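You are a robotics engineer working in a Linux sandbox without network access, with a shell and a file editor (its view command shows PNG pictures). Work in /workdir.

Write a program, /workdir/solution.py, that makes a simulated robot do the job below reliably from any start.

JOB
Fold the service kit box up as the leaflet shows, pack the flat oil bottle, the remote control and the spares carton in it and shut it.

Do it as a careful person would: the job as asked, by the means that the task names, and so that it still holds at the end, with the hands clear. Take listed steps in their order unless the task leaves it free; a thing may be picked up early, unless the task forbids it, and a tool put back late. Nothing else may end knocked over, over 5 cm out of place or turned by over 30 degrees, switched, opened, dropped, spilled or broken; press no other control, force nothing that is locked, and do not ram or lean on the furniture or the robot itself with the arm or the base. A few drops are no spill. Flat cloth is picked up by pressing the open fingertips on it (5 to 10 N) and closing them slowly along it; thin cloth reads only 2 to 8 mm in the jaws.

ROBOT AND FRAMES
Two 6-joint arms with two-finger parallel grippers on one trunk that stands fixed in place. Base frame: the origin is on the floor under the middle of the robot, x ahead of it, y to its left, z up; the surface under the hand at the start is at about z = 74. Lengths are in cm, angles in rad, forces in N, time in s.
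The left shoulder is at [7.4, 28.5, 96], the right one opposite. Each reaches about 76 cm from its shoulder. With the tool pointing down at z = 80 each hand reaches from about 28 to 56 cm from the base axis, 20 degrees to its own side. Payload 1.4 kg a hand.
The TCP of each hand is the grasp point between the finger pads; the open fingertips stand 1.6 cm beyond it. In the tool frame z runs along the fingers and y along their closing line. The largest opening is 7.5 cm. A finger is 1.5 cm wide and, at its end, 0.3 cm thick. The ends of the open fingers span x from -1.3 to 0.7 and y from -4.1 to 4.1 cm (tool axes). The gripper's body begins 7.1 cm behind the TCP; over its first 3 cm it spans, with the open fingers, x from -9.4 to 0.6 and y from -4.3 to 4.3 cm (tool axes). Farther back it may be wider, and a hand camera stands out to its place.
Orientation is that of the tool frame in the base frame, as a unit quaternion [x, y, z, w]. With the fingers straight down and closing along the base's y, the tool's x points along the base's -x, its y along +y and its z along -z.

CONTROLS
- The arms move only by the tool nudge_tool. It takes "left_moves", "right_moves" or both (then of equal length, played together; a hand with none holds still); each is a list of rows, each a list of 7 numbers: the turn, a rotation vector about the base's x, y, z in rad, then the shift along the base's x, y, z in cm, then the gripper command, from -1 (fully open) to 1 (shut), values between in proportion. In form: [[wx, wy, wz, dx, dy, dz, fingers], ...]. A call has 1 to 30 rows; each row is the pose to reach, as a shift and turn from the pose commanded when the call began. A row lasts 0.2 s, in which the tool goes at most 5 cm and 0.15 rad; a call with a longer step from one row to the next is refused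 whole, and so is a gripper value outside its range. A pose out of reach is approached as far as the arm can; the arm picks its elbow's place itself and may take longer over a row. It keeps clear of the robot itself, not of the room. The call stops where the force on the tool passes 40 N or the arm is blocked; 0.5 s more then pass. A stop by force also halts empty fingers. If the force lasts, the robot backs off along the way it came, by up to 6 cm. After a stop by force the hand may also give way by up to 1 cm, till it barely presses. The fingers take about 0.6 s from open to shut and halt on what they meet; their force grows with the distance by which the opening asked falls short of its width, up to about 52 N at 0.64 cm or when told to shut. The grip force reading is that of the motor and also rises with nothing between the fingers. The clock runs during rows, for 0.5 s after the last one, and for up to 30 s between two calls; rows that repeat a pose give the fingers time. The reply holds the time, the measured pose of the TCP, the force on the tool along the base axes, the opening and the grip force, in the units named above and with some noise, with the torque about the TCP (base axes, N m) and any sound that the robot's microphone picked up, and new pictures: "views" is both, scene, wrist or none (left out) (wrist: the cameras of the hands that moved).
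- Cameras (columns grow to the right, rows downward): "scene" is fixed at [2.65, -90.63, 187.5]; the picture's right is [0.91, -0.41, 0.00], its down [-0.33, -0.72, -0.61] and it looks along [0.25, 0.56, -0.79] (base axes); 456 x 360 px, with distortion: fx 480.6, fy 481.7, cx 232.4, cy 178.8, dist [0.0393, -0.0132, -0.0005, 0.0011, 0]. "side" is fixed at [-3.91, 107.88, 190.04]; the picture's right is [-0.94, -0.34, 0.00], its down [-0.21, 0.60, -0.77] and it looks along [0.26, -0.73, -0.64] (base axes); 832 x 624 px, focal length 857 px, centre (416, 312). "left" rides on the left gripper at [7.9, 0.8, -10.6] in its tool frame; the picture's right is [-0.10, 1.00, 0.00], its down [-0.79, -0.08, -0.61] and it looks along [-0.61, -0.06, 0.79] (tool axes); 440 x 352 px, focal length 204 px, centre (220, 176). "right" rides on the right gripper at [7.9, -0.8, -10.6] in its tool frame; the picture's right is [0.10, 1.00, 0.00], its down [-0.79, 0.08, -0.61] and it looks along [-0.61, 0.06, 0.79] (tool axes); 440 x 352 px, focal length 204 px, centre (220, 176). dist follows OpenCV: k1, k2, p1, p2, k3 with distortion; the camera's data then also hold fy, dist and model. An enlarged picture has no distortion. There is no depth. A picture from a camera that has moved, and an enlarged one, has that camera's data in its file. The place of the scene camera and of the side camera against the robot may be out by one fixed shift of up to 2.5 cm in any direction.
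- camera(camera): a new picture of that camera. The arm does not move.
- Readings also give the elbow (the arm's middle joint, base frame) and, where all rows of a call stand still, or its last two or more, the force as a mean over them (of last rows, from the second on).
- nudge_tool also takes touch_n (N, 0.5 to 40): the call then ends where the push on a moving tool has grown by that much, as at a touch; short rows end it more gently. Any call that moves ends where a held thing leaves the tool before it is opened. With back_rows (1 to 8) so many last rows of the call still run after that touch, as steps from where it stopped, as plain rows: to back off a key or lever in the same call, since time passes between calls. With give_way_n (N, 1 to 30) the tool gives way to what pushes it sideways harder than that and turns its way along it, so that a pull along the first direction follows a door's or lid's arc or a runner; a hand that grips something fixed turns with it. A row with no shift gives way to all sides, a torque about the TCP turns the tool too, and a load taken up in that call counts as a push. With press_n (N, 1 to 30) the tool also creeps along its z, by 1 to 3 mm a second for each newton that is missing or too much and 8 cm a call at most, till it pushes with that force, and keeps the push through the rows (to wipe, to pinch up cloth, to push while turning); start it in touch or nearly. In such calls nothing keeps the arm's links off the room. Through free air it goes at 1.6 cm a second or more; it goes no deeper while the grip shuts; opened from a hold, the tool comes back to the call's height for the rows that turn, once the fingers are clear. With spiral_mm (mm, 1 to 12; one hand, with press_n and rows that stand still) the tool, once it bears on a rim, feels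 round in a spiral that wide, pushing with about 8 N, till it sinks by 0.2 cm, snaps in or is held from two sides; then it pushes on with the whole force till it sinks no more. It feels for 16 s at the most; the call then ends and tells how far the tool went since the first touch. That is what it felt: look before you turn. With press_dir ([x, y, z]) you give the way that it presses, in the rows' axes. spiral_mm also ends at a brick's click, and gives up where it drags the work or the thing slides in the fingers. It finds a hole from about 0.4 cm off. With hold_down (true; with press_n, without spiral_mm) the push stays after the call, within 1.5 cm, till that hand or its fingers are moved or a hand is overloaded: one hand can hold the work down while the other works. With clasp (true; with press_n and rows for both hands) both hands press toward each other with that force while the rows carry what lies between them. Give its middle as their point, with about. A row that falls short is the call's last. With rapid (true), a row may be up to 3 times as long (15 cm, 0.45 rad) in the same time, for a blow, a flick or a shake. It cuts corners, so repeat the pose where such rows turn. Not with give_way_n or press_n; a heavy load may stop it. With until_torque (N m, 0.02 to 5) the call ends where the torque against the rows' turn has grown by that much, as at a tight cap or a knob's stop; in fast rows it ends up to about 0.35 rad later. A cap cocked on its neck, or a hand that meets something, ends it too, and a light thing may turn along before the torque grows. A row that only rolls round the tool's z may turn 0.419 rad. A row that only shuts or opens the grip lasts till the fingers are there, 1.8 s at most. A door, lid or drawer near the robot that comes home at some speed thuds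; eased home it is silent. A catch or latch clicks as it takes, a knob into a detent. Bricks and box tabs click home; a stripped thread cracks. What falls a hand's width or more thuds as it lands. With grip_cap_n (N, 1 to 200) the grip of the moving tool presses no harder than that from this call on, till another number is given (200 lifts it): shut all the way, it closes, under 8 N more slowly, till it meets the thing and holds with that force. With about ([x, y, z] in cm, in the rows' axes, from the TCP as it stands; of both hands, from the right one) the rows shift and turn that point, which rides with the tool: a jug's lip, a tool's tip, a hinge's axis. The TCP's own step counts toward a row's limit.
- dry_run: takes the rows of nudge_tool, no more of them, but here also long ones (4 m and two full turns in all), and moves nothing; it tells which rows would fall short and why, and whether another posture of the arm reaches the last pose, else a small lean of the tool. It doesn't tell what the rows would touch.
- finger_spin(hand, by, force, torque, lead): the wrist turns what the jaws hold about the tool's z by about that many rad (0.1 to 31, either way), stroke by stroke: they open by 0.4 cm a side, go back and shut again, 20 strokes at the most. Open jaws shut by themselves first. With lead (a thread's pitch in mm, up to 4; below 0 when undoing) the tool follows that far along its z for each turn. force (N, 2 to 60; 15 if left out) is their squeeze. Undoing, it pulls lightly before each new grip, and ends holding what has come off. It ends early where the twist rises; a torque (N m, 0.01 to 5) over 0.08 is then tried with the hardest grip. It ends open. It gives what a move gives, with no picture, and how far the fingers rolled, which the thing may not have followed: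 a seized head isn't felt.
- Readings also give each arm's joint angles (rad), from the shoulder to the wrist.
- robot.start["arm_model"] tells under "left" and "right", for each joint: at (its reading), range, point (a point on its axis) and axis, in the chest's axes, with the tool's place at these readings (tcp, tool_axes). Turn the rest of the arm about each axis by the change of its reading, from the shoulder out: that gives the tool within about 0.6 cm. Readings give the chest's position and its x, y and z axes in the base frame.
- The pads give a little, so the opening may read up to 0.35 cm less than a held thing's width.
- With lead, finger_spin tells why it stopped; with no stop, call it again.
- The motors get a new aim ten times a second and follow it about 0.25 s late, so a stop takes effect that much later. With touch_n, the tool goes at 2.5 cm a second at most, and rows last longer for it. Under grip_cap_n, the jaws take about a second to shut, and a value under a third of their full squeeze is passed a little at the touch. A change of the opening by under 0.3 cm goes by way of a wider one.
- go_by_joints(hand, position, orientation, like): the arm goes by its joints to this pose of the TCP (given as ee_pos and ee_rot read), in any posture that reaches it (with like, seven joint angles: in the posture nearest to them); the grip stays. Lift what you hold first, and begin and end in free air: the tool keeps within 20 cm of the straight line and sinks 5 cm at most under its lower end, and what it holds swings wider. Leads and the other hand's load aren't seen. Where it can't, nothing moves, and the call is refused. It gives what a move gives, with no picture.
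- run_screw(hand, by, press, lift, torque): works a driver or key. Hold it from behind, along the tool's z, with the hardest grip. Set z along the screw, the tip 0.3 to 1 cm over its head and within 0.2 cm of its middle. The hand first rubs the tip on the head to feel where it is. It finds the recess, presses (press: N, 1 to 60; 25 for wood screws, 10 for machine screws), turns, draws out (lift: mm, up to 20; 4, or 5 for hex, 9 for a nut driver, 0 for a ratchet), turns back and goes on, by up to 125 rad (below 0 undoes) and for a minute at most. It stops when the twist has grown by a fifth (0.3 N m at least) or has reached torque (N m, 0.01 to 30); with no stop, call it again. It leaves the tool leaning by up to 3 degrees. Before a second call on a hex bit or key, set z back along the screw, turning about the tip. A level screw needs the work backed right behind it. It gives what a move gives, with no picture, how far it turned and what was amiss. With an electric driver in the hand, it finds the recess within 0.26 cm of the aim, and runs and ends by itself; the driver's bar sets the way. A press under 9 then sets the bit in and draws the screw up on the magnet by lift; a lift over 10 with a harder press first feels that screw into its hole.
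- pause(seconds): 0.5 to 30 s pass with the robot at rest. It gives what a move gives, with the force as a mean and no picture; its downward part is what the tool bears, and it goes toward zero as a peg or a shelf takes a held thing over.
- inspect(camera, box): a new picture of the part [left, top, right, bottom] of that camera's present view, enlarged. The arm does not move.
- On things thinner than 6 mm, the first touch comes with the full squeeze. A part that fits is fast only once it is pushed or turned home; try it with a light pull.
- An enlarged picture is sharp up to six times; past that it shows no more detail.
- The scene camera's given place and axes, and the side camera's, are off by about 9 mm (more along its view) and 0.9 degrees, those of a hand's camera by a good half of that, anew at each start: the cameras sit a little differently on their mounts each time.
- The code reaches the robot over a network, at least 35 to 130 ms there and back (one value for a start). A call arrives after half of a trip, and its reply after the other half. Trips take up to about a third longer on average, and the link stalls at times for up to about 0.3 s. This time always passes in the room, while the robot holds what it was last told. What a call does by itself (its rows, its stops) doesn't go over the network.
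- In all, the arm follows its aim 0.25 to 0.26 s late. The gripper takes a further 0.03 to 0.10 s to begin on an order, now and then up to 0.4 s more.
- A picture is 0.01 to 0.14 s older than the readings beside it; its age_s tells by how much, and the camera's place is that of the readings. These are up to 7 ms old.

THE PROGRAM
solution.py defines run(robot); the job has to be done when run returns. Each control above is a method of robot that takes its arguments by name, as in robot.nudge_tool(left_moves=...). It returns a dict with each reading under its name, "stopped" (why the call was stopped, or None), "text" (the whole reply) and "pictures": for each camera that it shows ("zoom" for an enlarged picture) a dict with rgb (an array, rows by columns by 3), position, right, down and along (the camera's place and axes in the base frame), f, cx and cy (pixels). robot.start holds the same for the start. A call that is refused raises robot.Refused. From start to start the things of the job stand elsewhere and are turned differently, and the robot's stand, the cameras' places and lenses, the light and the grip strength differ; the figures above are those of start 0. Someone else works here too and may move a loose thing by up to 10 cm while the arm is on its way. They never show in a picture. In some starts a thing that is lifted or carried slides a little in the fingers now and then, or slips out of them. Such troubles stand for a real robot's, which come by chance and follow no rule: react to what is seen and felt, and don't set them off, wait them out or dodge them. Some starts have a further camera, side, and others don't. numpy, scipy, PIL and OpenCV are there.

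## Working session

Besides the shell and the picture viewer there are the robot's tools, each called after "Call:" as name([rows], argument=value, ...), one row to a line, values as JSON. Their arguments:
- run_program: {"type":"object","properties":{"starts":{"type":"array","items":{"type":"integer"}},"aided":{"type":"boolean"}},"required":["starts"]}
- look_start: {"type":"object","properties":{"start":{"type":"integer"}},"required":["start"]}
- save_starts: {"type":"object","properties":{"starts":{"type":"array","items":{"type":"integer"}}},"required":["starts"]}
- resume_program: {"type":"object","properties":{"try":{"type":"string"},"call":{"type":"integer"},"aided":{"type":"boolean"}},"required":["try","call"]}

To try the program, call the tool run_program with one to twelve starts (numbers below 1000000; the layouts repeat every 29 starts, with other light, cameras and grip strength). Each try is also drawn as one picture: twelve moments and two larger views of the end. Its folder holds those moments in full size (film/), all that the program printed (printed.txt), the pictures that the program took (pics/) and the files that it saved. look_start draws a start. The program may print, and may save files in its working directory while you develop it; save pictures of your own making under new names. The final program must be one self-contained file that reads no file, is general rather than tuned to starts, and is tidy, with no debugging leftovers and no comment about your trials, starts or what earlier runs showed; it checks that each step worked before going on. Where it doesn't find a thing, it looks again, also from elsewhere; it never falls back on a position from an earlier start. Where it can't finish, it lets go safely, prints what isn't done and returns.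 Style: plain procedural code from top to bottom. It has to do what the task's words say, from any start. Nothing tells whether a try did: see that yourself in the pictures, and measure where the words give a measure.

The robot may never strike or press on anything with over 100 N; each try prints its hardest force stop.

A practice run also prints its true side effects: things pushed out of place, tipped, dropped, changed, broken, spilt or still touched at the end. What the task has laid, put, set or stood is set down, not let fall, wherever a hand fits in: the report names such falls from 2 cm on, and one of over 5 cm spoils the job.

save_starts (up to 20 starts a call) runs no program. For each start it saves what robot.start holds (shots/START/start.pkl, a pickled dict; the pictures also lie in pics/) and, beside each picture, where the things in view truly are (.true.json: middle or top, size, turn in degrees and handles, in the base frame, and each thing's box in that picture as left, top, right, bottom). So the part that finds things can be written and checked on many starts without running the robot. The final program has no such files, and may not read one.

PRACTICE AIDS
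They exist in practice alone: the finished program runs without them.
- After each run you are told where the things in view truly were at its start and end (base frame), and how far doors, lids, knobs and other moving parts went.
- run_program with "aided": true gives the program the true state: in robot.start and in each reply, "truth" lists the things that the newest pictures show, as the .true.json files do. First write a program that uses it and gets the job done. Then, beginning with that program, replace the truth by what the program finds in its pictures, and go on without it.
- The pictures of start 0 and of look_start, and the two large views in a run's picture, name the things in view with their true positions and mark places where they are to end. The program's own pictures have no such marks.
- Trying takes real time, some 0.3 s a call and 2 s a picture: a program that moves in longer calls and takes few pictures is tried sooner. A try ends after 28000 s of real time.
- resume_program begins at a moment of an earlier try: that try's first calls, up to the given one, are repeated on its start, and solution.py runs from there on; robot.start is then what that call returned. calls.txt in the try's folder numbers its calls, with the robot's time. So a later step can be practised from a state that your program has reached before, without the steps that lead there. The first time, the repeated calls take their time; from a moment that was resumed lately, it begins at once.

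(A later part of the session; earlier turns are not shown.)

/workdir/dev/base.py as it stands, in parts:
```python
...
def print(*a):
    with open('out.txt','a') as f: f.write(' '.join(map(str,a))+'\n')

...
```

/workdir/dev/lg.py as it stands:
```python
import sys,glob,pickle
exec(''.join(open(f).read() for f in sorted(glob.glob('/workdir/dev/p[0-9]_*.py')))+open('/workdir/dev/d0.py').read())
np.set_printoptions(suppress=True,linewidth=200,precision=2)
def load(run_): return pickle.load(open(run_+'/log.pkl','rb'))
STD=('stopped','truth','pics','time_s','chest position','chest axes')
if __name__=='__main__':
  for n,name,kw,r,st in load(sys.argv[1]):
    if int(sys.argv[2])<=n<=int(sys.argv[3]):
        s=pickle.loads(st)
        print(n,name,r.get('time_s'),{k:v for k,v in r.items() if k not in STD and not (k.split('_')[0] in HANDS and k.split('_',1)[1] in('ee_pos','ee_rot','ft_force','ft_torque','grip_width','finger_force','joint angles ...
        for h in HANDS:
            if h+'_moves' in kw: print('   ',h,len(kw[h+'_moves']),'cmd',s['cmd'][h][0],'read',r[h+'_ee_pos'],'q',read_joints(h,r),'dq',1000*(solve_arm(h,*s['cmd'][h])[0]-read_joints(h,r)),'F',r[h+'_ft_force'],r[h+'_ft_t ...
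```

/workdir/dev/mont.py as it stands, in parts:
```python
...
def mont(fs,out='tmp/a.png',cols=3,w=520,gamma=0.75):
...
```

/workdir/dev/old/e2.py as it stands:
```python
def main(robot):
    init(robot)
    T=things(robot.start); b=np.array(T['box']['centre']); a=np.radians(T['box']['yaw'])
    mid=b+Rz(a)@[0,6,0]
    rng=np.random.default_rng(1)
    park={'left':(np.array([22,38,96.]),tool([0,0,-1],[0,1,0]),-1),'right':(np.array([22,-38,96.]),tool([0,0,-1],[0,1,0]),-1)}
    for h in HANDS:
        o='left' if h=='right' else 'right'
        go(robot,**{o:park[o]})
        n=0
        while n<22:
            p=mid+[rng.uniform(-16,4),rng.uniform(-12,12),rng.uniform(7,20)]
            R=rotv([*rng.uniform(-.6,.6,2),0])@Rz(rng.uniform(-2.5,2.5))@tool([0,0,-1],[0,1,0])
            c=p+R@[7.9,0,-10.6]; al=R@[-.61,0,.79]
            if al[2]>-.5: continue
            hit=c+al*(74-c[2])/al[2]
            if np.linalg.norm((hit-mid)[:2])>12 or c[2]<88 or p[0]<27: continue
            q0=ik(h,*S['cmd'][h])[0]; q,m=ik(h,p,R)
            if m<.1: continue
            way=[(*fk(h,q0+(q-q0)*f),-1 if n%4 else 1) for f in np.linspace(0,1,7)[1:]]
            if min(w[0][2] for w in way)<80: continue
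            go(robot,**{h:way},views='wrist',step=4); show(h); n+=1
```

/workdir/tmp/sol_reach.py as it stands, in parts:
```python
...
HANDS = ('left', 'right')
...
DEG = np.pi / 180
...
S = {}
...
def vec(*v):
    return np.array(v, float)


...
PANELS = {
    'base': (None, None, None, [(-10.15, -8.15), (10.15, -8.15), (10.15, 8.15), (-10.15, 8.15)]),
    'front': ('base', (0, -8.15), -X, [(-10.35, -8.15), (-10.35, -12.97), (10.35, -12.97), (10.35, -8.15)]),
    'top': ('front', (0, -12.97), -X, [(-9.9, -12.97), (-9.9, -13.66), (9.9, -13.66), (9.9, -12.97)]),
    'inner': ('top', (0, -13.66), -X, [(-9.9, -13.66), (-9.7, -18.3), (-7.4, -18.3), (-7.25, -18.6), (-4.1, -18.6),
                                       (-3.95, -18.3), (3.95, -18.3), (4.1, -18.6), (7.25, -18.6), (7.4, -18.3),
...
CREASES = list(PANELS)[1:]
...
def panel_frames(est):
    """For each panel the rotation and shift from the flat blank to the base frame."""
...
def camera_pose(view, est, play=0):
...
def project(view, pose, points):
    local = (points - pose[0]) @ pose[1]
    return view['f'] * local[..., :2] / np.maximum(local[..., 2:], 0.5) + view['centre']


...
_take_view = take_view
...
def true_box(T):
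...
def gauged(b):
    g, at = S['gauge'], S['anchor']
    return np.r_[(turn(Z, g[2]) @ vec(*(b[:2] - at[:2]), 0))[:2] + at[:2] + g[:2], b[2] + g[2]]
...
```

```bash
cd /workdir; cat dev/mont.py; ls runs/059_start4/ | head -80 | tr '\n' ' '; python3 - <<'E'
import sys; sys.path.insert(0,'dev')
from lg import *
L=load('runs/059_start4')
for l in L:
    if l[1] in('find_blank','map_bench','find_item','track'): print(l[0],l[1],{k:v for k,v in l[2].items()})
E
```

```text
import sys,cv2,numpy as np,glob,os
def mont(fs,out='tmp/a.png',cols=3,w=520,gamma=0.75):
    ims=[]
    for f in fs:
        i=cv2.imread(f) if isinstance(f,str) else f
        i=cv2.resize(i,(w,int(w*0.78)),interpolation=cv2.INTER_AREA if i.shape[1]>w else cv2.INTER_CUBIC)
        i=np.clip((i/255.)**gamma*255,0,255).astype('u1')
        if isinstance(f,str): cv2.putText(i,os.path.basename(f)[:-4],(4,16),0,0.5,(0,255,255),1)
        ims.append(i)
    while len(ims)%cols: ims.append(ims[0]*0)
    cv2.imwrite(out,np.vstack([np.hstack(ims[i:i+cols]) for i in range(0,len(ims),cols)]))
if __name__=='__main__':
    mont(sys.argv[3:],cols=int(sys.argv[1]),w=int(sys.argv[2]))
c002_left.png c002_right.png c003_left.png c003_right.png c005_scene.png c007_left.png c008_left.png c009_left.png c010_left.png c011_left.png c013_right.png c014_right.png c015_right.png c016_right.png c017_right.png c019_zoom.png c020_left.png c020_right.png c022_right.png c023_right.png c036_right.png c038_zoom.png c039_left.png c039_right.png c046_zoom.png c047_left.png c047_right.png c054_zoom.png c055_left.png c055_right.png c069_right.png c071_zoom.png c072_left.png c072_right.png c086_right.png c088_zoom.png c089_left.png c089_right.png c114_right.png c117_zoom.png c119_left.png c119_right.png c126_zoom.png c127_left.png c127_right.png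 c134_zoom.png c135_left.png c135_right.png c142_zoom.png c143_left.png c143_right.png c150_zoom.png c151_left.png c151_right.png c157_zoom.png c158_left.png c158_right.png c165_zoom.png c166_left.png c166_right.png c173_zoom.png c174_left.png c174_right.png c181_zoom.png c182_left.png c182_right.png c196_right.png c198_zoom.png c199_left.png c199_right.png c205_zoom.png c206_left.png c212_zoom.png c213_left.png c219_zoom.png c220_left.png c226_zoom.png c227_left.png c233_zoom.png c234_left.png 5 find_blank {'views': [(2, 'right'), (2, 'left'), (3, 'right'), (3, 'left'), (5, 'scene')]}
17 map_bench {'views': [(2, 'right'), (2, 'left'), (3, 'right'), (3, 'left')]}
17 find_item {'name': 'oil bottle', 'views': [(2, 'right'), (2, 'left'), (3, 'right'), (3, 'left')], 'near': None}
17 find_item {'name': 'remote control', 'views': [(2, 'right'), (2, 'left'), (3, 'right'), (3, 'left')], 'near': None}
17 find_item {'name': 'spares carton', 'views': [(2, 'right'), (2, 'left'), (3, 'right'), (3, 'left')], 'near': None}
20 track {'name': None, 'views': [(19, 'scene'), (20, 'right'), (20, 'left')]}
22 find_item {'name': 'oil bottle', 'views': [(22, 'right')], 'near': array([ 45.01, -25.15,   2.78])}
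23 find_item {'name': 'oil bottle', 'views': [(23, 'right')], 'near': array([ 45.01, -25.15,   2.78])}
36 find_item {'name': 'oil bottle', 'views': [(36, 'right')], 'near': array([ 42.  , -36.  ,   1.57])}
39 track {'name': None, 'views': [(38, 'scene'), (39, 'right'), (39, 'left')]}
47 track {'name': None, 'views': [(46, 'scene'), (47, 'right'), (47, 'left')]}
55 track {'name': None, 'views': [(54, 'scene'), (55, 'right'), (55, 'left')]}
72 track {'name': 'side+', 'views': [(71, 'scene'), (72, 'right'), (72, 'left')]}
89 track {'name': 'side+', 'views': [(88, 'scene'), (89, 'right'), (89, 'left')]}
119 track {'name': 'side+', 'views': [(117, 'scene'), (119, 'right'), (119, 'left')]}
127 track {'name': None, 'views': [(126, 'scene'), (127, 'right'), (127, 'left')]}
135 track {'name': None, 'views': [(134, 'scene'), (135, 'right'), (135, 'left')]}
143 track {'name': None, 'views': [(142, 'scene'), (143, 'right'), (143, 'left')]}
151 track {'name': None, 'views': [(150, 'scene'), (151, 'right'), (151, 'left')]}
158 track {'name': 'side-', 'views': [(157, 'scene'), (158, 'right'), (158, 'left')]}
166 track {'name': None, 'views': [(165, 'scene'), (166, 'right'), (166, 'left')]}
174 track {'name': None, 'views': [(173, 'scene'), (174, 'right'), (174, 'left')]}
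182 track {'name': None, 'views': [(181, 'scene'), (182, 'right'), (182, 'left')]}
199 track {'name': 'side-', 'views': [(198, 'scene'), (199, 'right'), (199, 'left')]}
206 track {'name': None, 'views': [(205, 'scene'), (206, 'left')]}
213 track {'name': None, 'views': [(212, 'scene'), (213, 'left')]}
220 track {'name': None, 'views': [(219, 'scene'), (220, 'left')]}
227 track {'name': None, 'views': [(226, 'scene'), (227, 'left')]}
234 track {'name': 'side-', 'views': [(233, 'scene'), (234, 'left')]}
241 track {'name': None, 'views': [(240, 'scene'), (241, 'left')]}
248 track {'name': None, 'views': [(247, 'scene'), (248, 'left')]}
255 track {'name': None, 'views': [(254, 'scene'), (255, 'left')]}
262 track {'name': None, 'views': [(261, 'scene'), (262, 'left')]}
269 track {'name': 'side-', 'views': [(268, 'scene'), (269, 'left')]}
276 track {'name': None, 'views': [(275, 'scene'), (276, 'left')]}
283 track {'name': None, 'views': [(282, 'scene'), (283, 'left')]}
290 track {'name': None, 'views': [(289, 'scene'), (290, 'left')]}
297 track {'name': None, 'views': [(296, 'scene'), (297, 'left')]}
304 track {'name': 'side-', 'views': [(303, 'scene'), (304, 'left')]}
311 track {'name': None, 'views': [(310, 'scene'), (311, 'left')]}
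318 track {'name': None, 'views': [(317, 'scene'), (318, 'left')]}
325 track {'name': None, 'views': [(324, 'scene'), (325, 'left')]}
332 track {'name': None, 'views': [(331, 'scene'), (332, 'left')]}
339 track {'name': 'side-', 'views': [(338, 'scene'), (339, 'left')]}
```

```bash
cd /workdir; cat > dev/vs.py <<'E'
"""offline vision helpers"""
import sys; sys.path.insert(0,'/workdir/dev')
from lg import *
import os
_L={}
def runlog(r):
    if r not in _L: _L[r]=load('/workdir/runs/'+r)
    return _L[r]
def notes(r,kind): return [l for l in runlog(r) if l[1]==kind]
def restore(l,r):
    S.clear(); S.update(pickle.loads(l[4]))
    st=pickle.load(open('/workdir/runs/%s/start.pkl'%r,'rb')) if os.path.exists('/workdir/runs/%s/start.pkl'%r) else None
    if st: S['scene']=_take_view('scene',st['pictures']['scene'])
def get_view(r,n,cam):
    l=[l for l in runlog(r) if l[0]==n and l[3].get('pics')][0]
    key=cam if cam in l[3]['pics'] else 'zoom'
    pic=dict(l[3]['pics'][key]); pic['rgb']=np.ascontiguousarray(cv2.imread('/workdir/runs/%s/c%03d_%s.png'%(r,n,key))[:,:,::-1])
    keep=dict(S); S.clear(); S.update(pickle.loads(l[4])); S['reply']=l[3]
    v=_take_view(cam,pic); v['n']=n; S.clear(); S.update(keep); return v
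def case(r,l):
    vs=[get_view(r,*v) for v in l[2]['views']]; restore(l,r); return vs
def truth_est():
    T=S['T']; b=gauged(true_box(T)) if 'gauge' in S else true_box(T); b[2]=S['est']['box'][2]+(b[2]-S['est']['box'][2]+np.pi)%(2*np.pi)-np.pi
    return {**S['est'],'box':b,**{n:vec(T[n]['now']*DEG) for n in CREASES if n in T}}
def draw(v,est,play=0,k=2,col=(0,255,0),img=None):
    im=cv2.resize(v['rgb'][:,:,::-1],None,fx=k,fy=k,interpolation=cv2.INTER_CUBIC) if img is None else img
    pose=camera_pose(v,est,play)
    for name,(R,t) in panel_frames(est).items():
        P=np.c_[PANELS[name][3],np.zeros(len(PANELS[name][3]))]@R.T+t
        if (((P-pose[0])@pose[1])[:,2]>1).all(): cv2.polylines(im,[np.int32(((project(v,pose,P)+.5)*k-.5)*16)],True,col,1,cv2.LINE_AA,4)
    return im
from mont import mont
E
python3 - <<'E'
import sys; sys.path.insert(0,'dev')
from vs import *
ims=[]
for r in ['059_start4','059_start9','059_start11','059_start22']:
    l=notes(r,'find_blank')[0]; vs=case(r,l)
    ims+=[v['rgb'][:,:,::-1] for v in vs]
mont(ims,cols=5,w=400,gamma=1)
E
```

```text
Traceback (most recent call last):
  File "<stdin>", line 5, in <module>
  File "/workdir/dev/vs.py", line 21, in case
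    vs=[get_view(r,*v) for v in l[2]['views']]; restore(l,r); return vs
        ~~~~~~~~^^^^^^
  File "/workdir/dev/vs.py", line 19, in get_view
    v=_take_view(cam,pic); v['n']=n; S.clear(); S.update(keep); return v
      ^^^^^^^^^^
NameError: name '_take_view' is not defined. Did you mean: 'take_view'?
```

View /workdir/tmp/a.png

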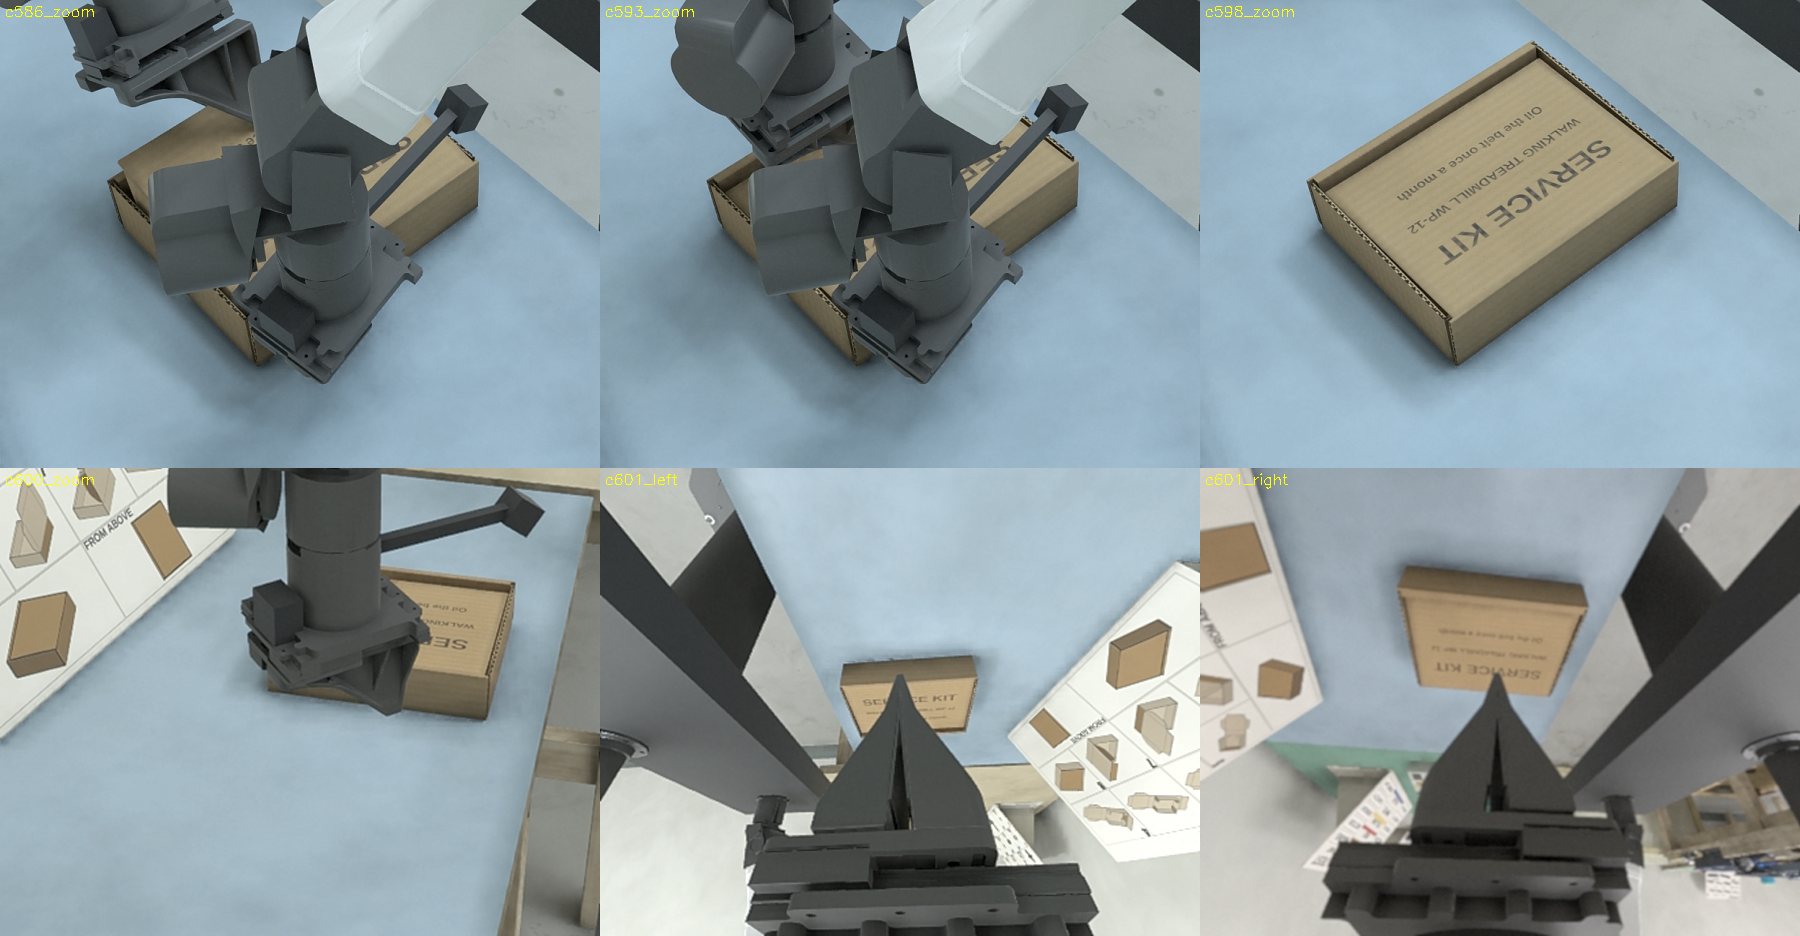

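```bash
cd /workdir; python3 - <<'E'
s=open('dev/vs.py').read()
s=s.replace("from lg import *\n","exec(open('/workdir/dev/lg.py').read().split('STD=')[0])\n")
open('dev/vs.py','w').write(s)
E
cat > tmp/t.py <<'E'
exec(open('/workdir/dev/vs.py').read())
ims=[]
for r in ['059_start4','059_start9','059_start11','059_start22']:
    l=notes(r,'find_blank')[0]; vs=case(r,l)
    ims+=[v['rgb'][:,:,::-1] for v in vs]
mont(ims,cols=5,w=400,gamma=1)
E
python3 tmp/t.py
```

```text
(no output)
```

View /workdir/tmp/a.png

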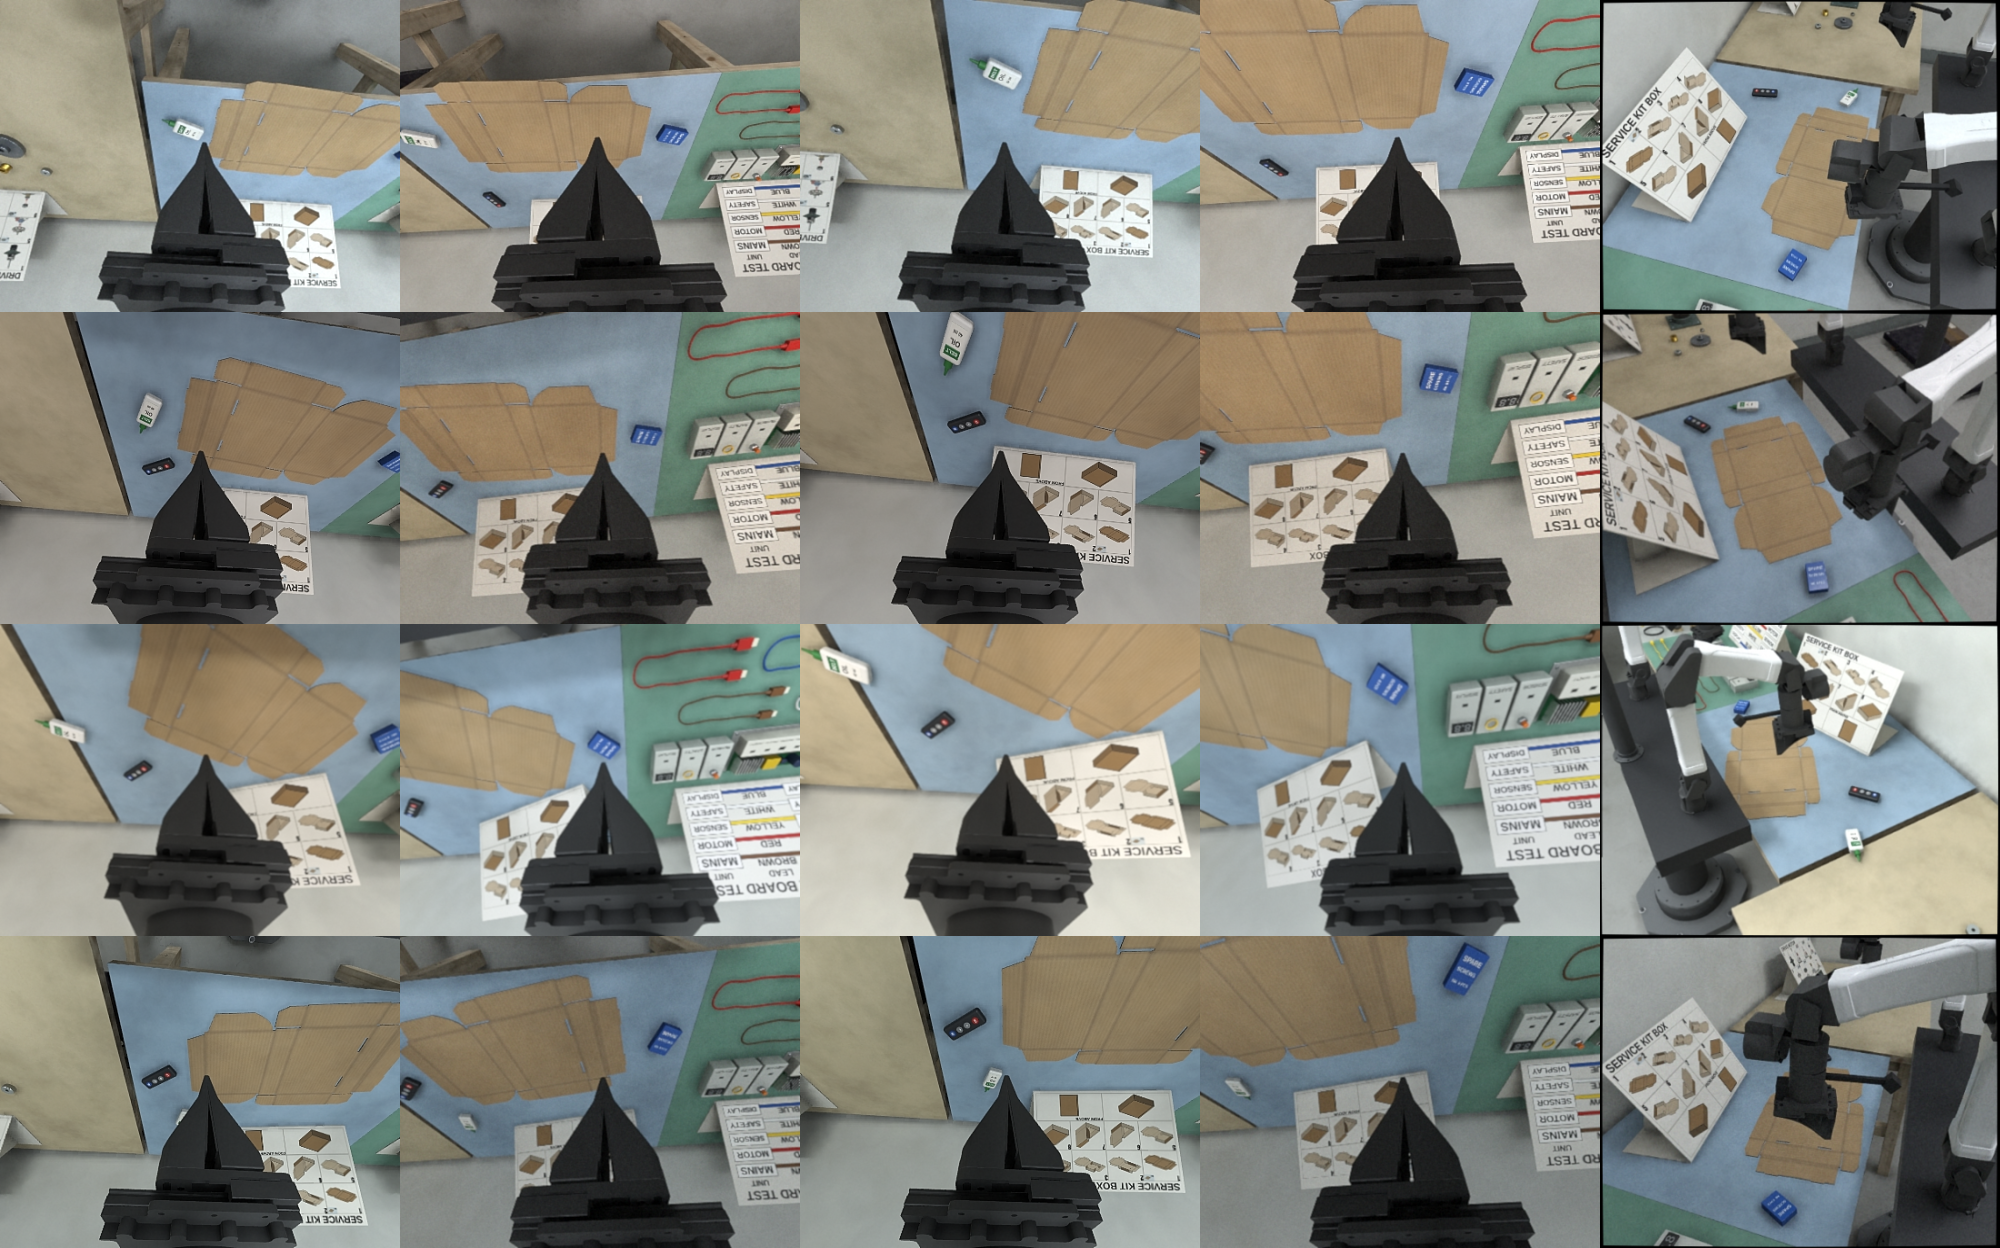

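```bash
cd /workdir; ls runs | tail -48 | tr '\n' ' '; cat > tmp/t.py <<'E'
exec(open('/workdir/dev/vs.py').read())
import glob
for r in sorted(os.path.basename(p) for p in glob.glob('runs/06[012]_*')+glob.glob('runs/059_*')):
    try: print(r,[len(notes(r,k)) for k in('find_blank','map_bench','find_item','track')],[len(l[2]['views']) for l in notes(r,'find_blank')],end='; ')
    except Exception as e: print(r,e)
E
python3 tmp/t.py; cat dev/e2.py; cat tmp/reach.txt
```

```text
055_start7 056_start7 057_start7 058_start7 059_start11 059_start13 059_start19 059_start21 059_start22 059_start24 059_start4 059_start9 060_start0 060_start11 060_start13 060_start19 060_start21 060_start22 060_start24 060_start26 060_start4 060_start5 060_start7 060_start9 061_start0 061_start11 061_start13 061_start19 061_start21 061_start22 061_start24 061_start26 061_start4 061_start5 061_start7 061_start9 062_start1 062_start13 062_start19 062_start21 062_start22 062_start26 062_start3 062_start4 062_start5 062_start7 062_start8 062_start9 059_start11 [1, 1, 6, 32] [5]; 059_start13 [1, 1, 3, 34] [5]; 059_start19 [1, 1, 3, 31] [5]; 059_start21 [1, 1, 3, 31] [5]; 059_start22 [1, 1, 3, 44] [5]; 059_start24 [1, 1, 3, 30] [5]; 059_start4 [1, 1, 6, 36] [5]; 059_start9 [1, 1, 3, 35] [5]; 060_start0 [1, 1, 3, 8] [0]; 060_start11 [1, 1, 3, 9] [0]; 060_start13 [1, 1, 3, 8] [0]; 060_start19 [1, 1, 3, 10] [0]; 060_start21 [1, 1, 3, 9] [0]; 060_start22 [1, 1, 3, 7] [0]; 060_start24 [1, 1, 3, 8] [0]; 060_start26 [1, 1, 3, 11] [0]; 060_start4 [1, 1, 3, 8] [0]; 060_start5 [1, 1, 3, 7] [0]; 060_start7 [1, 1, 3, 7] [0]; 060_start9 [1, 1, 3, 7] [0]; 061_start0 [1, 1, 3, 8] [0]; 061_start11 [1, 1, 3, 7] [0]; 061_start13 [1, 1, 3, 8] [0]; 061_start19 [1, 1, 3, 11] [0]; 061_start21 [1, 1, 3, 9] [0]; 061_start22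 [1, 1, 3, 6] [0]; 061_start24 [1, 1, 3, 8] [0]; 061_start26 [1, 1, 3, 9] [0]; 061_start4 [1, 1, 3, 8] [0]; 061_start5 [1, 1, 3, 6] [0]; 061_start7 [1, 1, 3, 6] [0]; 061_start9 [1, 1, 3, 6] [0]; 062_start1 [1, 1, 3, 11] [0]; 062_start13 [1, 1, 3, 8] [0]; 062_start19 [1, 1, 3, 7] [0]; 062_start21 [1, 1, 3, 9] [0]; 062_start22 [1, 1, 3, 6] [0]; 062_start26 [1, 1, 3, 9] [0]; 062_start3 [1, 1, 3, 7] [0]; 062_start4 [1, 1, 3, 8] [0]; 062_start5 [1, 1, 3, 6] [0]; 062_start7 [1, 1, 3, 6] [0]; 062_start8 [1, 1, 3, 7] [0]; 062_start9 [1, 1, 3, 6] [0]; def observe(name=None):
    withdraw(); S['views'] = []; track([], name)
def main(robot):
    global VAR, LAST
    LAST = None
    start_estimates(robot.start); start_arms(robot)
    withdraw(); find_blank([]); survey(); map_bench([])
    S['edge'] += 1; S['edge'] = max(S['edge'], 24)
    for n in ITEMS: S['items'][n] = find_item(n, [{'n': 0}])
    S['items'] = {n: p for n, p in S['items'].items() if p is not None}
    S['place'] = choose_place(); say('place', S['place'])
    for k, name in enumerate(('side+', 'wing+', 'side-', 'wing-', 'flap')):
        VAR = ((1, 0.33), (2, 0.22), (1, 0.33), (2, 0.22))[(S['idx'] if 'idx' in S else [9,13,19,22,8,4,3,21,1,5,26,7].index(S['lay']) + k) % 4]
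        try:
            bring(name if name[-1] in '+-' else None)
            break_crease(name, {'side': (-5, -2.5, 0, 2.5, 5), 'wing': (19, 21, 23, 25), 'flap': (-3, 0, 3), 'inner': (-2, 0, 2)}[name.strip('+-')])
        except Trouble as why:
            say('TROUBLE', why); release()
        observe()
flap    .. .. .. .. .. | x. x. x. x. .. | x. x. x. x. x. | x. x. x. x. xx 
bflap   .. .. .. .. .. | .. .. .. .. .. | .. .. .. .. .. | .. .. .. .. .. 
```

```bash
cd /workdir; cat > tmp/t.py <<'E'
exec(open('/workdir/dev/vs.py').read())
RUNS=['059_start%d'%k for k in(4,9,11,13,19,21,22,24)]
import matplotlib
E
python3 tmp/t.py 2>&1 | tail -1; cat > tmp/t.py <<'E'
exec(open('/workdir/dev/vs.py').read())
RUNS=['059_start%d'%k for k in(4,9,11,13,19,21,22,24)]
ims=[]
for r in RUNS:
    l=notes(r,'map_bench')[0]; vs=case(r,l)
    for v in vs[:2]+[S['scene']]:
        L=np.log(cv2.GaussianBlur(v['rgb'].astype('f4'),(0,0),1.0)+2)
        warm=L[...,0]-L[...,2]; green=L[...,1]-(L[...,0]+L[...,2])/2; light=L.mean(2)
        H=np.histogram2d(green[light>3.6],warm[light>3.6],bins=(150,300),range=((-.25,.35),(-1,1)))[0]
        im=cv2.applyColorMap(np.uint8(np.log1p(H)/np.log1p(H.max())*255)[::-1],cv2.COLORMAP_JET)
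        cv2.line(im,(150,0),(150,150),(255,255,255));cv2.line(im,(0,87),(300,87),(255,255,255))
        for k in(-.5,.5): cv2.line(im,(int(150+150*k),80),(int(150+150*k),95),(255,255,255))
        if v['camera'] in HANDS:
            g=L[290:330,150:290].reshape(-1,3); g=np.median(g,0); cv2.circle(im,(int(150+150*(g[0]-g[2])),int(87-250*(g[1]-(g[0]+g[2])/2))),4,(255,0,255),1)
        ims.append(im)
cv2.imwrite('tmp/a.png',np.vstack([np.hstack(ims[i:i+6]) for i in range(0,24,6)]))
E
python3 tmp/t.py
```

```text
ModuleNotFoundError: No module named 'matplotlib'
```

View /workdir/tmp/a.png

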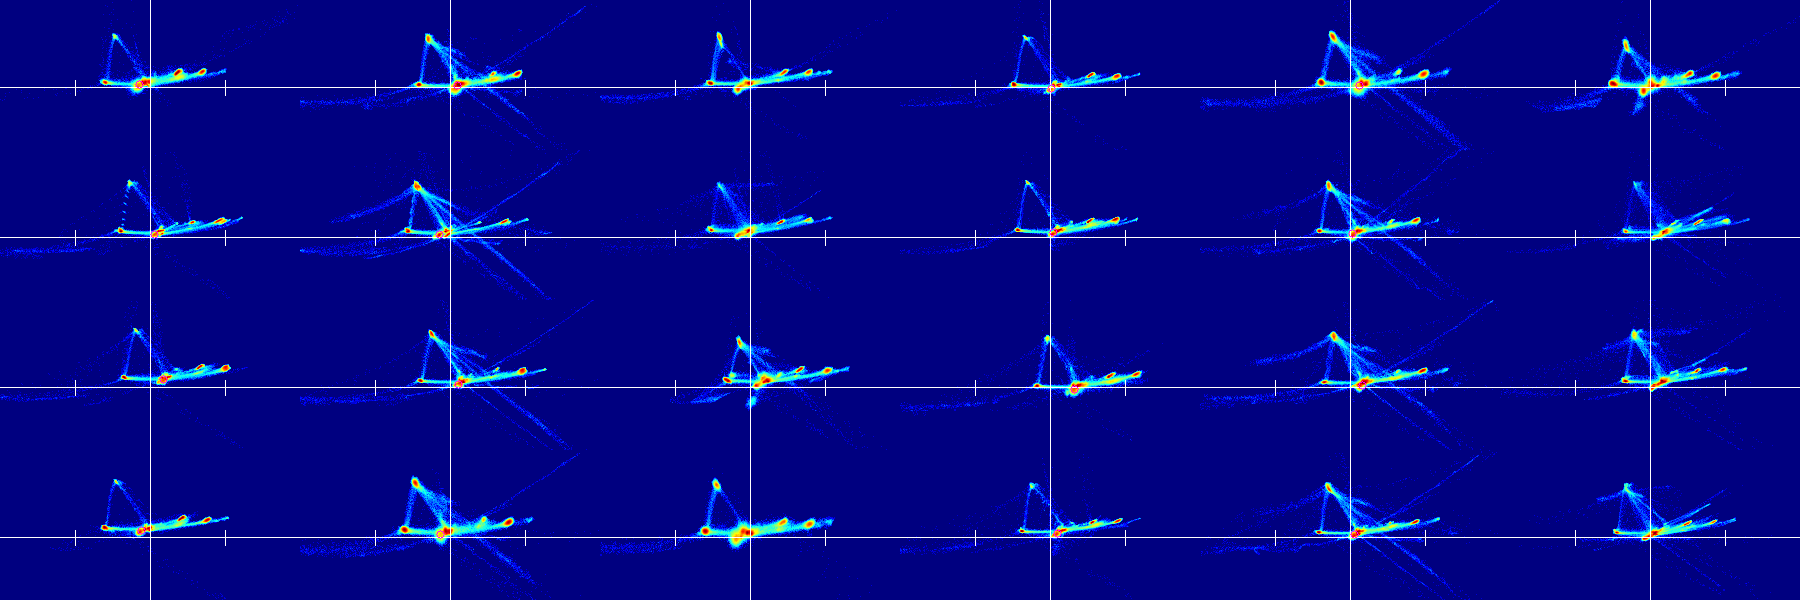

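```bash
cd /workdir; cat > tmp/t.py <<'E'
exec(open('/workdir/dev/vs.py').read())
ims=[]
for r,ks in (('059_start22',(6,18,30,43)),):
  N=notes(r,'track')
  for k in ks:
    l=N[k]; vs=case(r,l); e=truth_est(); print(l[0],l[2]['name'],e['box'],{n:round(e[n][0]/DEG) for n in CREASES if abs(e[n][0])>.03})
    ims+=[draw(v,e) for v in vs]
mont(ims,cols=3,w=640,gamma=1)
E
python3 tmp/t.py
```

```text
93 side+ [38.78  8.63 -3.1 ] {}
317 front [38.78  8.93 -3.08] {'top': 5, 'side+': 86, 'ear+': 77, 'rear+': 90, 'side-': 89, 'ear-': 80, 'rear-': 85}
485 None [37.58  9.25 -2.94] {'front': 90, 'top': 78, 'inner': 101, 'side+': 89, 'ear+': 90, 'rear+': 89, 'wing+': 14, 'side-': 89, 'ear-': 90, 'rear-': 85}
586 wing+ [37.58  9.15 -2.97] {'front': 90, 'top': 78, 'inner': 101, 'side+': 89, 'ear+': 90, 'rear+': 89, 'wing+': 14, 'side-': 89, 'ear-': 90, 'rear-': 85}
```

View /workdir/tmp/a.png

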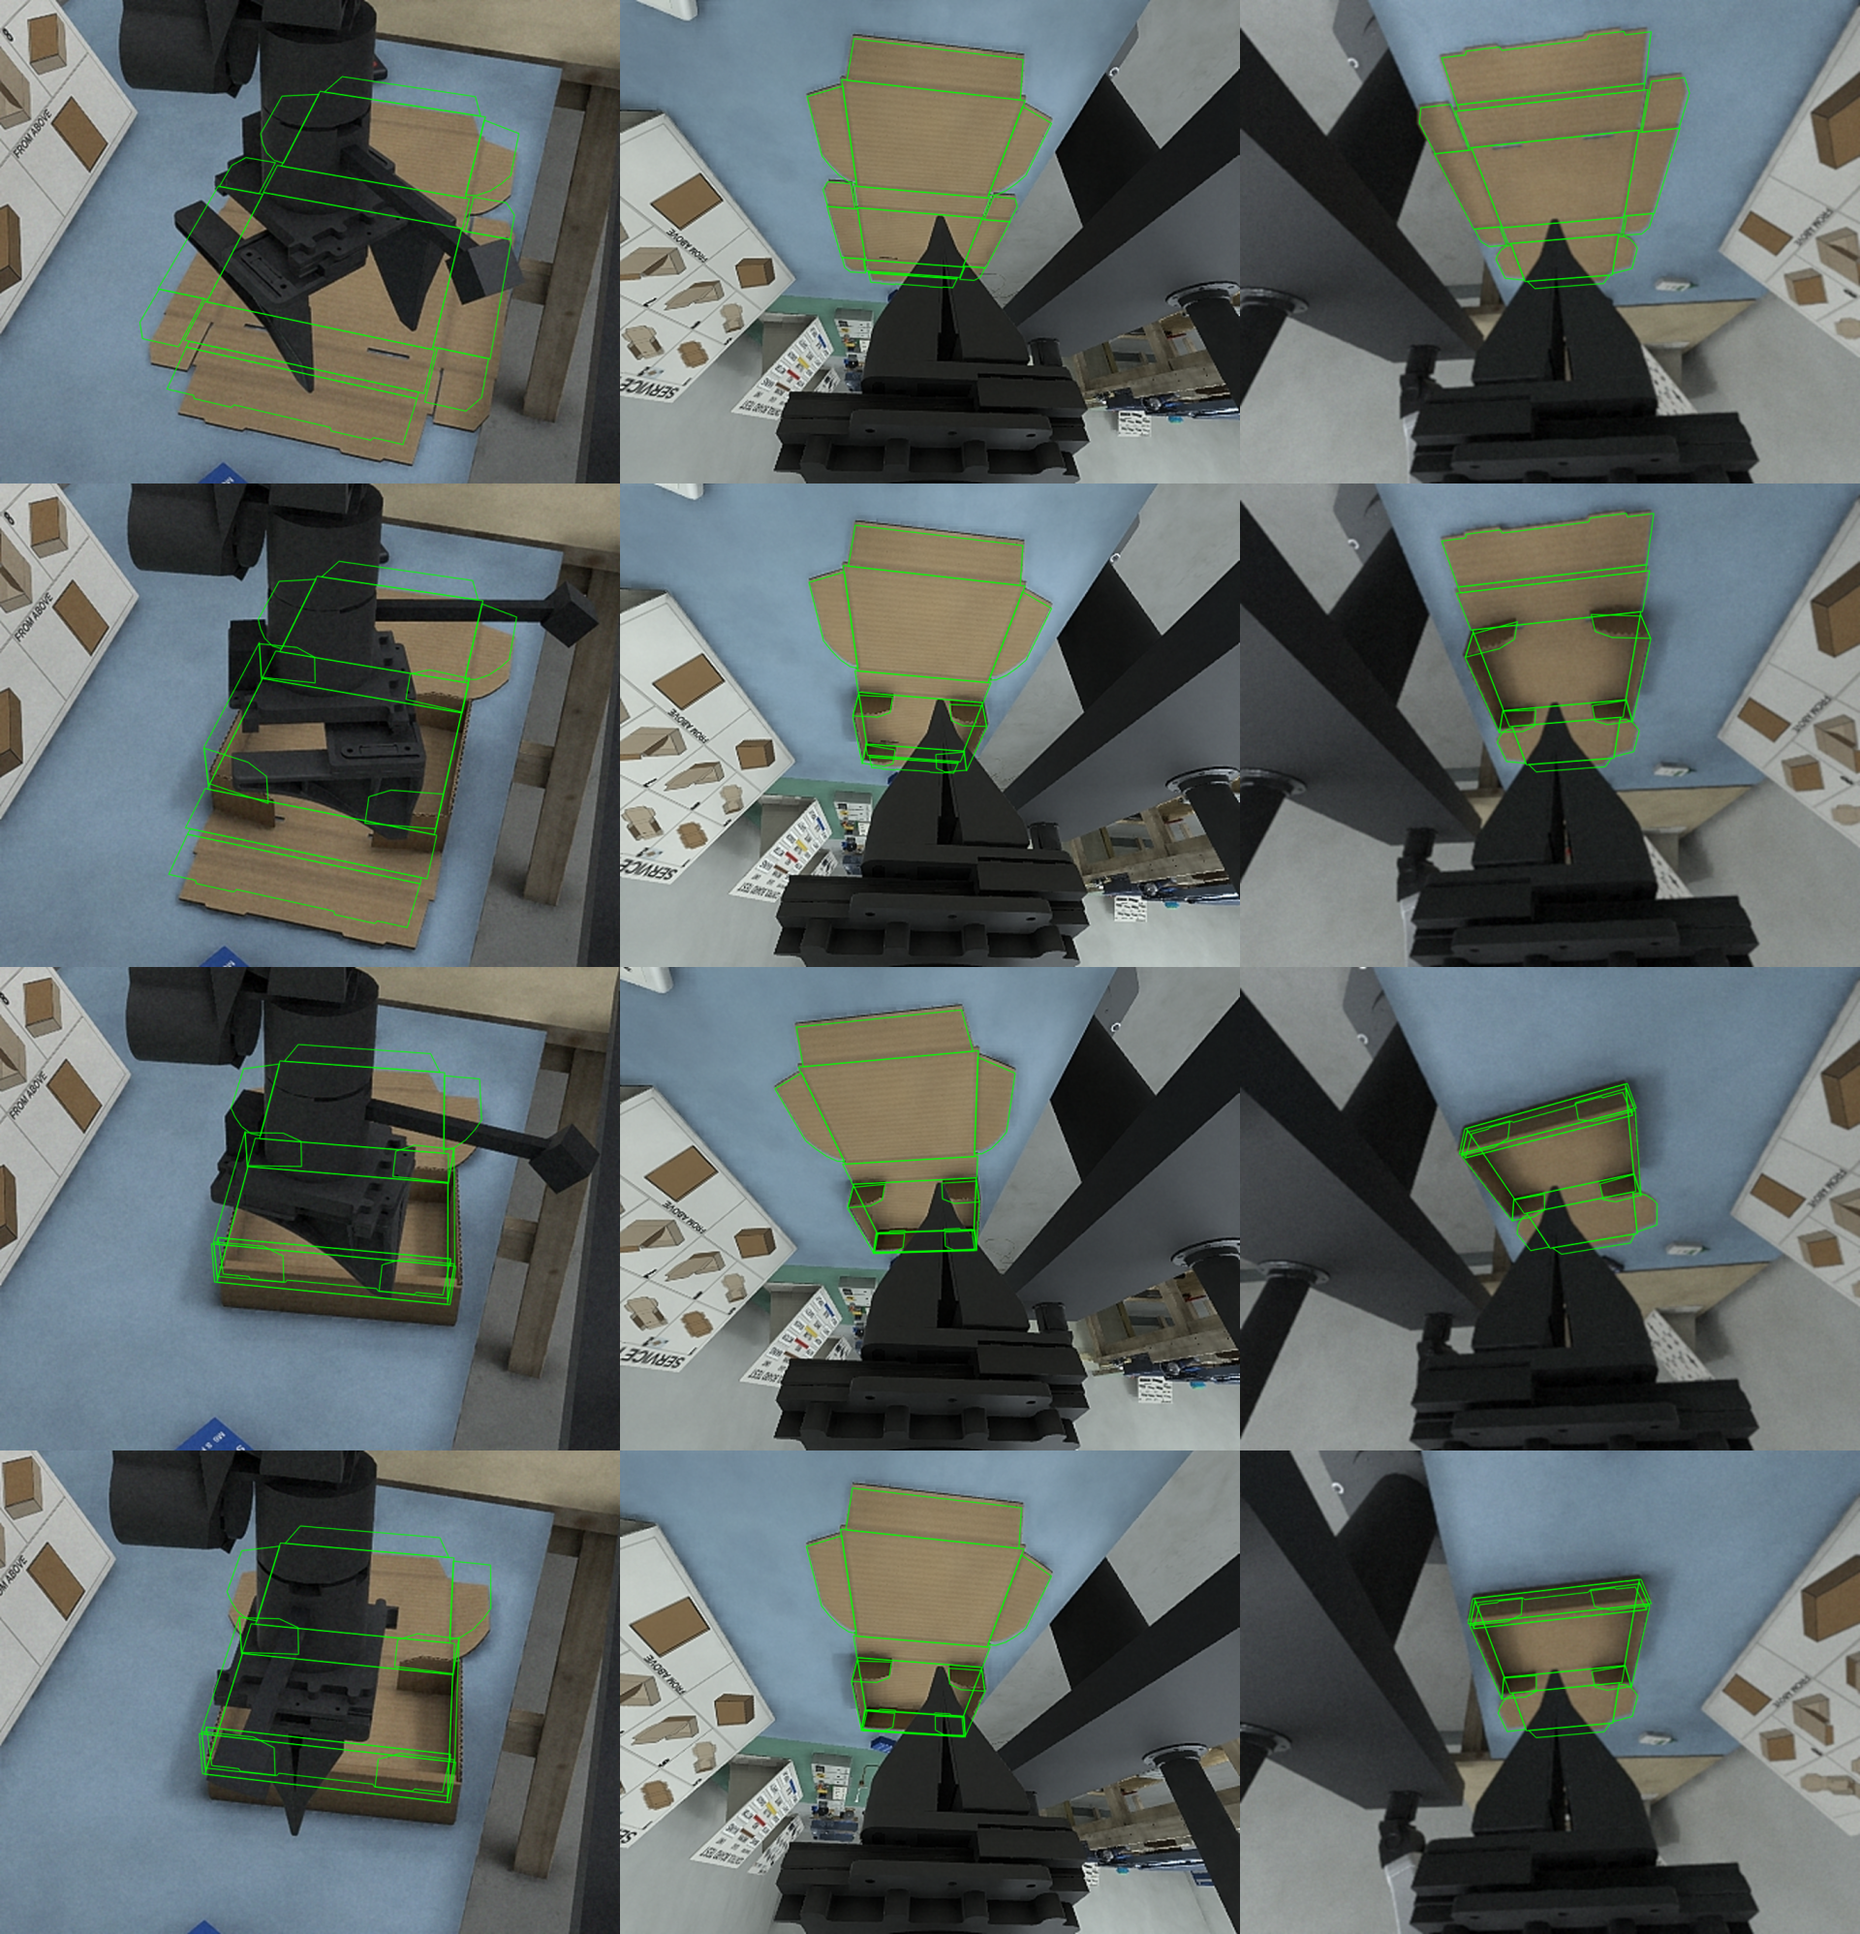

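```bash
cd /workdir; cat > tmp/t.py <<'E'
exec(open('/workdir/dev/vs.py').read())
ims=[]
for r in ('054_start7','055_start7','056_start7','057_start7','058_start7'):
  try: N=notes(r,'track')
  except Exception as e: print(r,e); continue
  for l in N:
    restore(l,r); e=truth_est(); print(r,l[0],l[2]['name'],len(l[2]['views']),e['box'],' '.join('%s=%d'%(n,round(e[n][0]/DEG)) for n in ('front','top','inner','wing+','wing-','flap','back','lid') if abs(e[n][0])>.03))
E
python3 tmp/t.py; cat tmp/reach.txt
```

```text
056_start7 420 None 3 [39.53 -6.06  0.03] front=90 top=80 inner=99 wing+=11 wing-=92
056_start7 454 wing+ 3 [39.63 -6.06  0.03] front=90 top=80 inner=99 wing+=64 wing-=91
056_start7 474 wing+ 3 [39.63 -5.96  0.04] front=90 top=80 inner=99 wing+=68 wing-=91
056_start7 497 wing+ 3 [39.63 -5.96  0.04] front=90 top=80 inner=99 wing+=71 wing-=91
056_start7 517 wing+ 3 [39.63 -5.96  0.04] front=90 top=80 inner=99 wing+=74 wing-=91
056_start7 540 wing+ 3 [39.73 -5.96  0.04] front=90 top=80 inner=99 wing+=75 wing-=91
056_start7 563 wing+ 3 [39.73 -5.96  0.04] front=90 top=80 inner=99 wing+=76 wing-=91
057_start7 420 None 3 [39.53 -6.06  0.03] front=90 top=80 inner=99 wing+=11 wing-=92
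057_start7 455 wing+ 3 [39.63 -6.06  0.03] front=90 top=80 inner=99 wing+=91 wing-=91
057_start7 469 flap 3 [39.62 -5.86  0.04] front=90 top=80 inner=99 wing+=91 wing-=91 flap=16
057_start7 491 flap 3 [39.53 -5.96  0.03] front=90 top=80 inner=99 wing+=91 wing-=91 flap=52
057_start7 506 lid 3 [39.52 -5.86  0.03] front=90 top=80 inner=99 wing+=91 wing-=91 flap=47 back=23
057_start7 524 None 3 [39.52 -5.86  0.03] front=90 top=80 inner=99 wing+=91 wing-=91 flap=47 back=23
057_start7 543 None 3 [39.52 -5.86  0.03] front=90 top=80 inner=99 wing+=91 wing-=91 flap=47 back=23
057_start7 561 None 3 [39.52 -5.86  0.03] front=90 top=80 inner=99 wing+=91 wing-=91 flap=47 back=23
057_start7 605 lid 3 [39.55 -7.46  0.01] front=90 top=80 inner=99 wing+=91 wing-=91 flap=64 back=51 lid=42
058_start7 561 None 0 [39.52 -5.86  0.03] front=90 top=80 inner=99 wing+=91 wing-=91 flap=47 back=23
058_start7 601 lid 3 [39.52 -5.86  0.02] front=90 top=80 inner=99 wing+=91 wing-=91 flap=85 back=88 lid=95
flap    .. .. .. .. .. | x. x. x. x. .. | x. x. x. x. x. | x. x. x. x. xx 
bflap   .. .. .. .. .. | .. .. .. .. .. | .. .. .. .. .. | .. .. .. .. .. 
wing+   .. .. .. .. .. | .. .. .. .. .. | .. .. .. .. a. | .. .. .. .. .a 
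bwing+  .. .. .. .. .. | .. .. .. .. .. | .. .. .. .. .. | x. x. .. .. .. 
```

```bash
cd /workdir; cat > tmp/t.py <<'E'
exec(open('/workdir/dev/vs.py').read())
ims=[]
for r,n in (('056_start7',454),('057_start7',469),('057_start7',561),('057_start7',605)):
    l=[l for l in notes(r,'track') if l[0]==n][0]; vs=case(r,l); e=truth_est()
    ims+=[cv2.resize(v['rgb'][:260,60:380,::-1],None,fx=1.5,fy=1.5,interpolation=cv2.INTER_CUBIC) for v in vs[1:]]
cv2.imwrite('tmp/a.png',np.vstack([np.hstack(ims[i:i+4]) for i in (0,4)]))
E
python3 tmp/t.py
```

```text
(no output)
```

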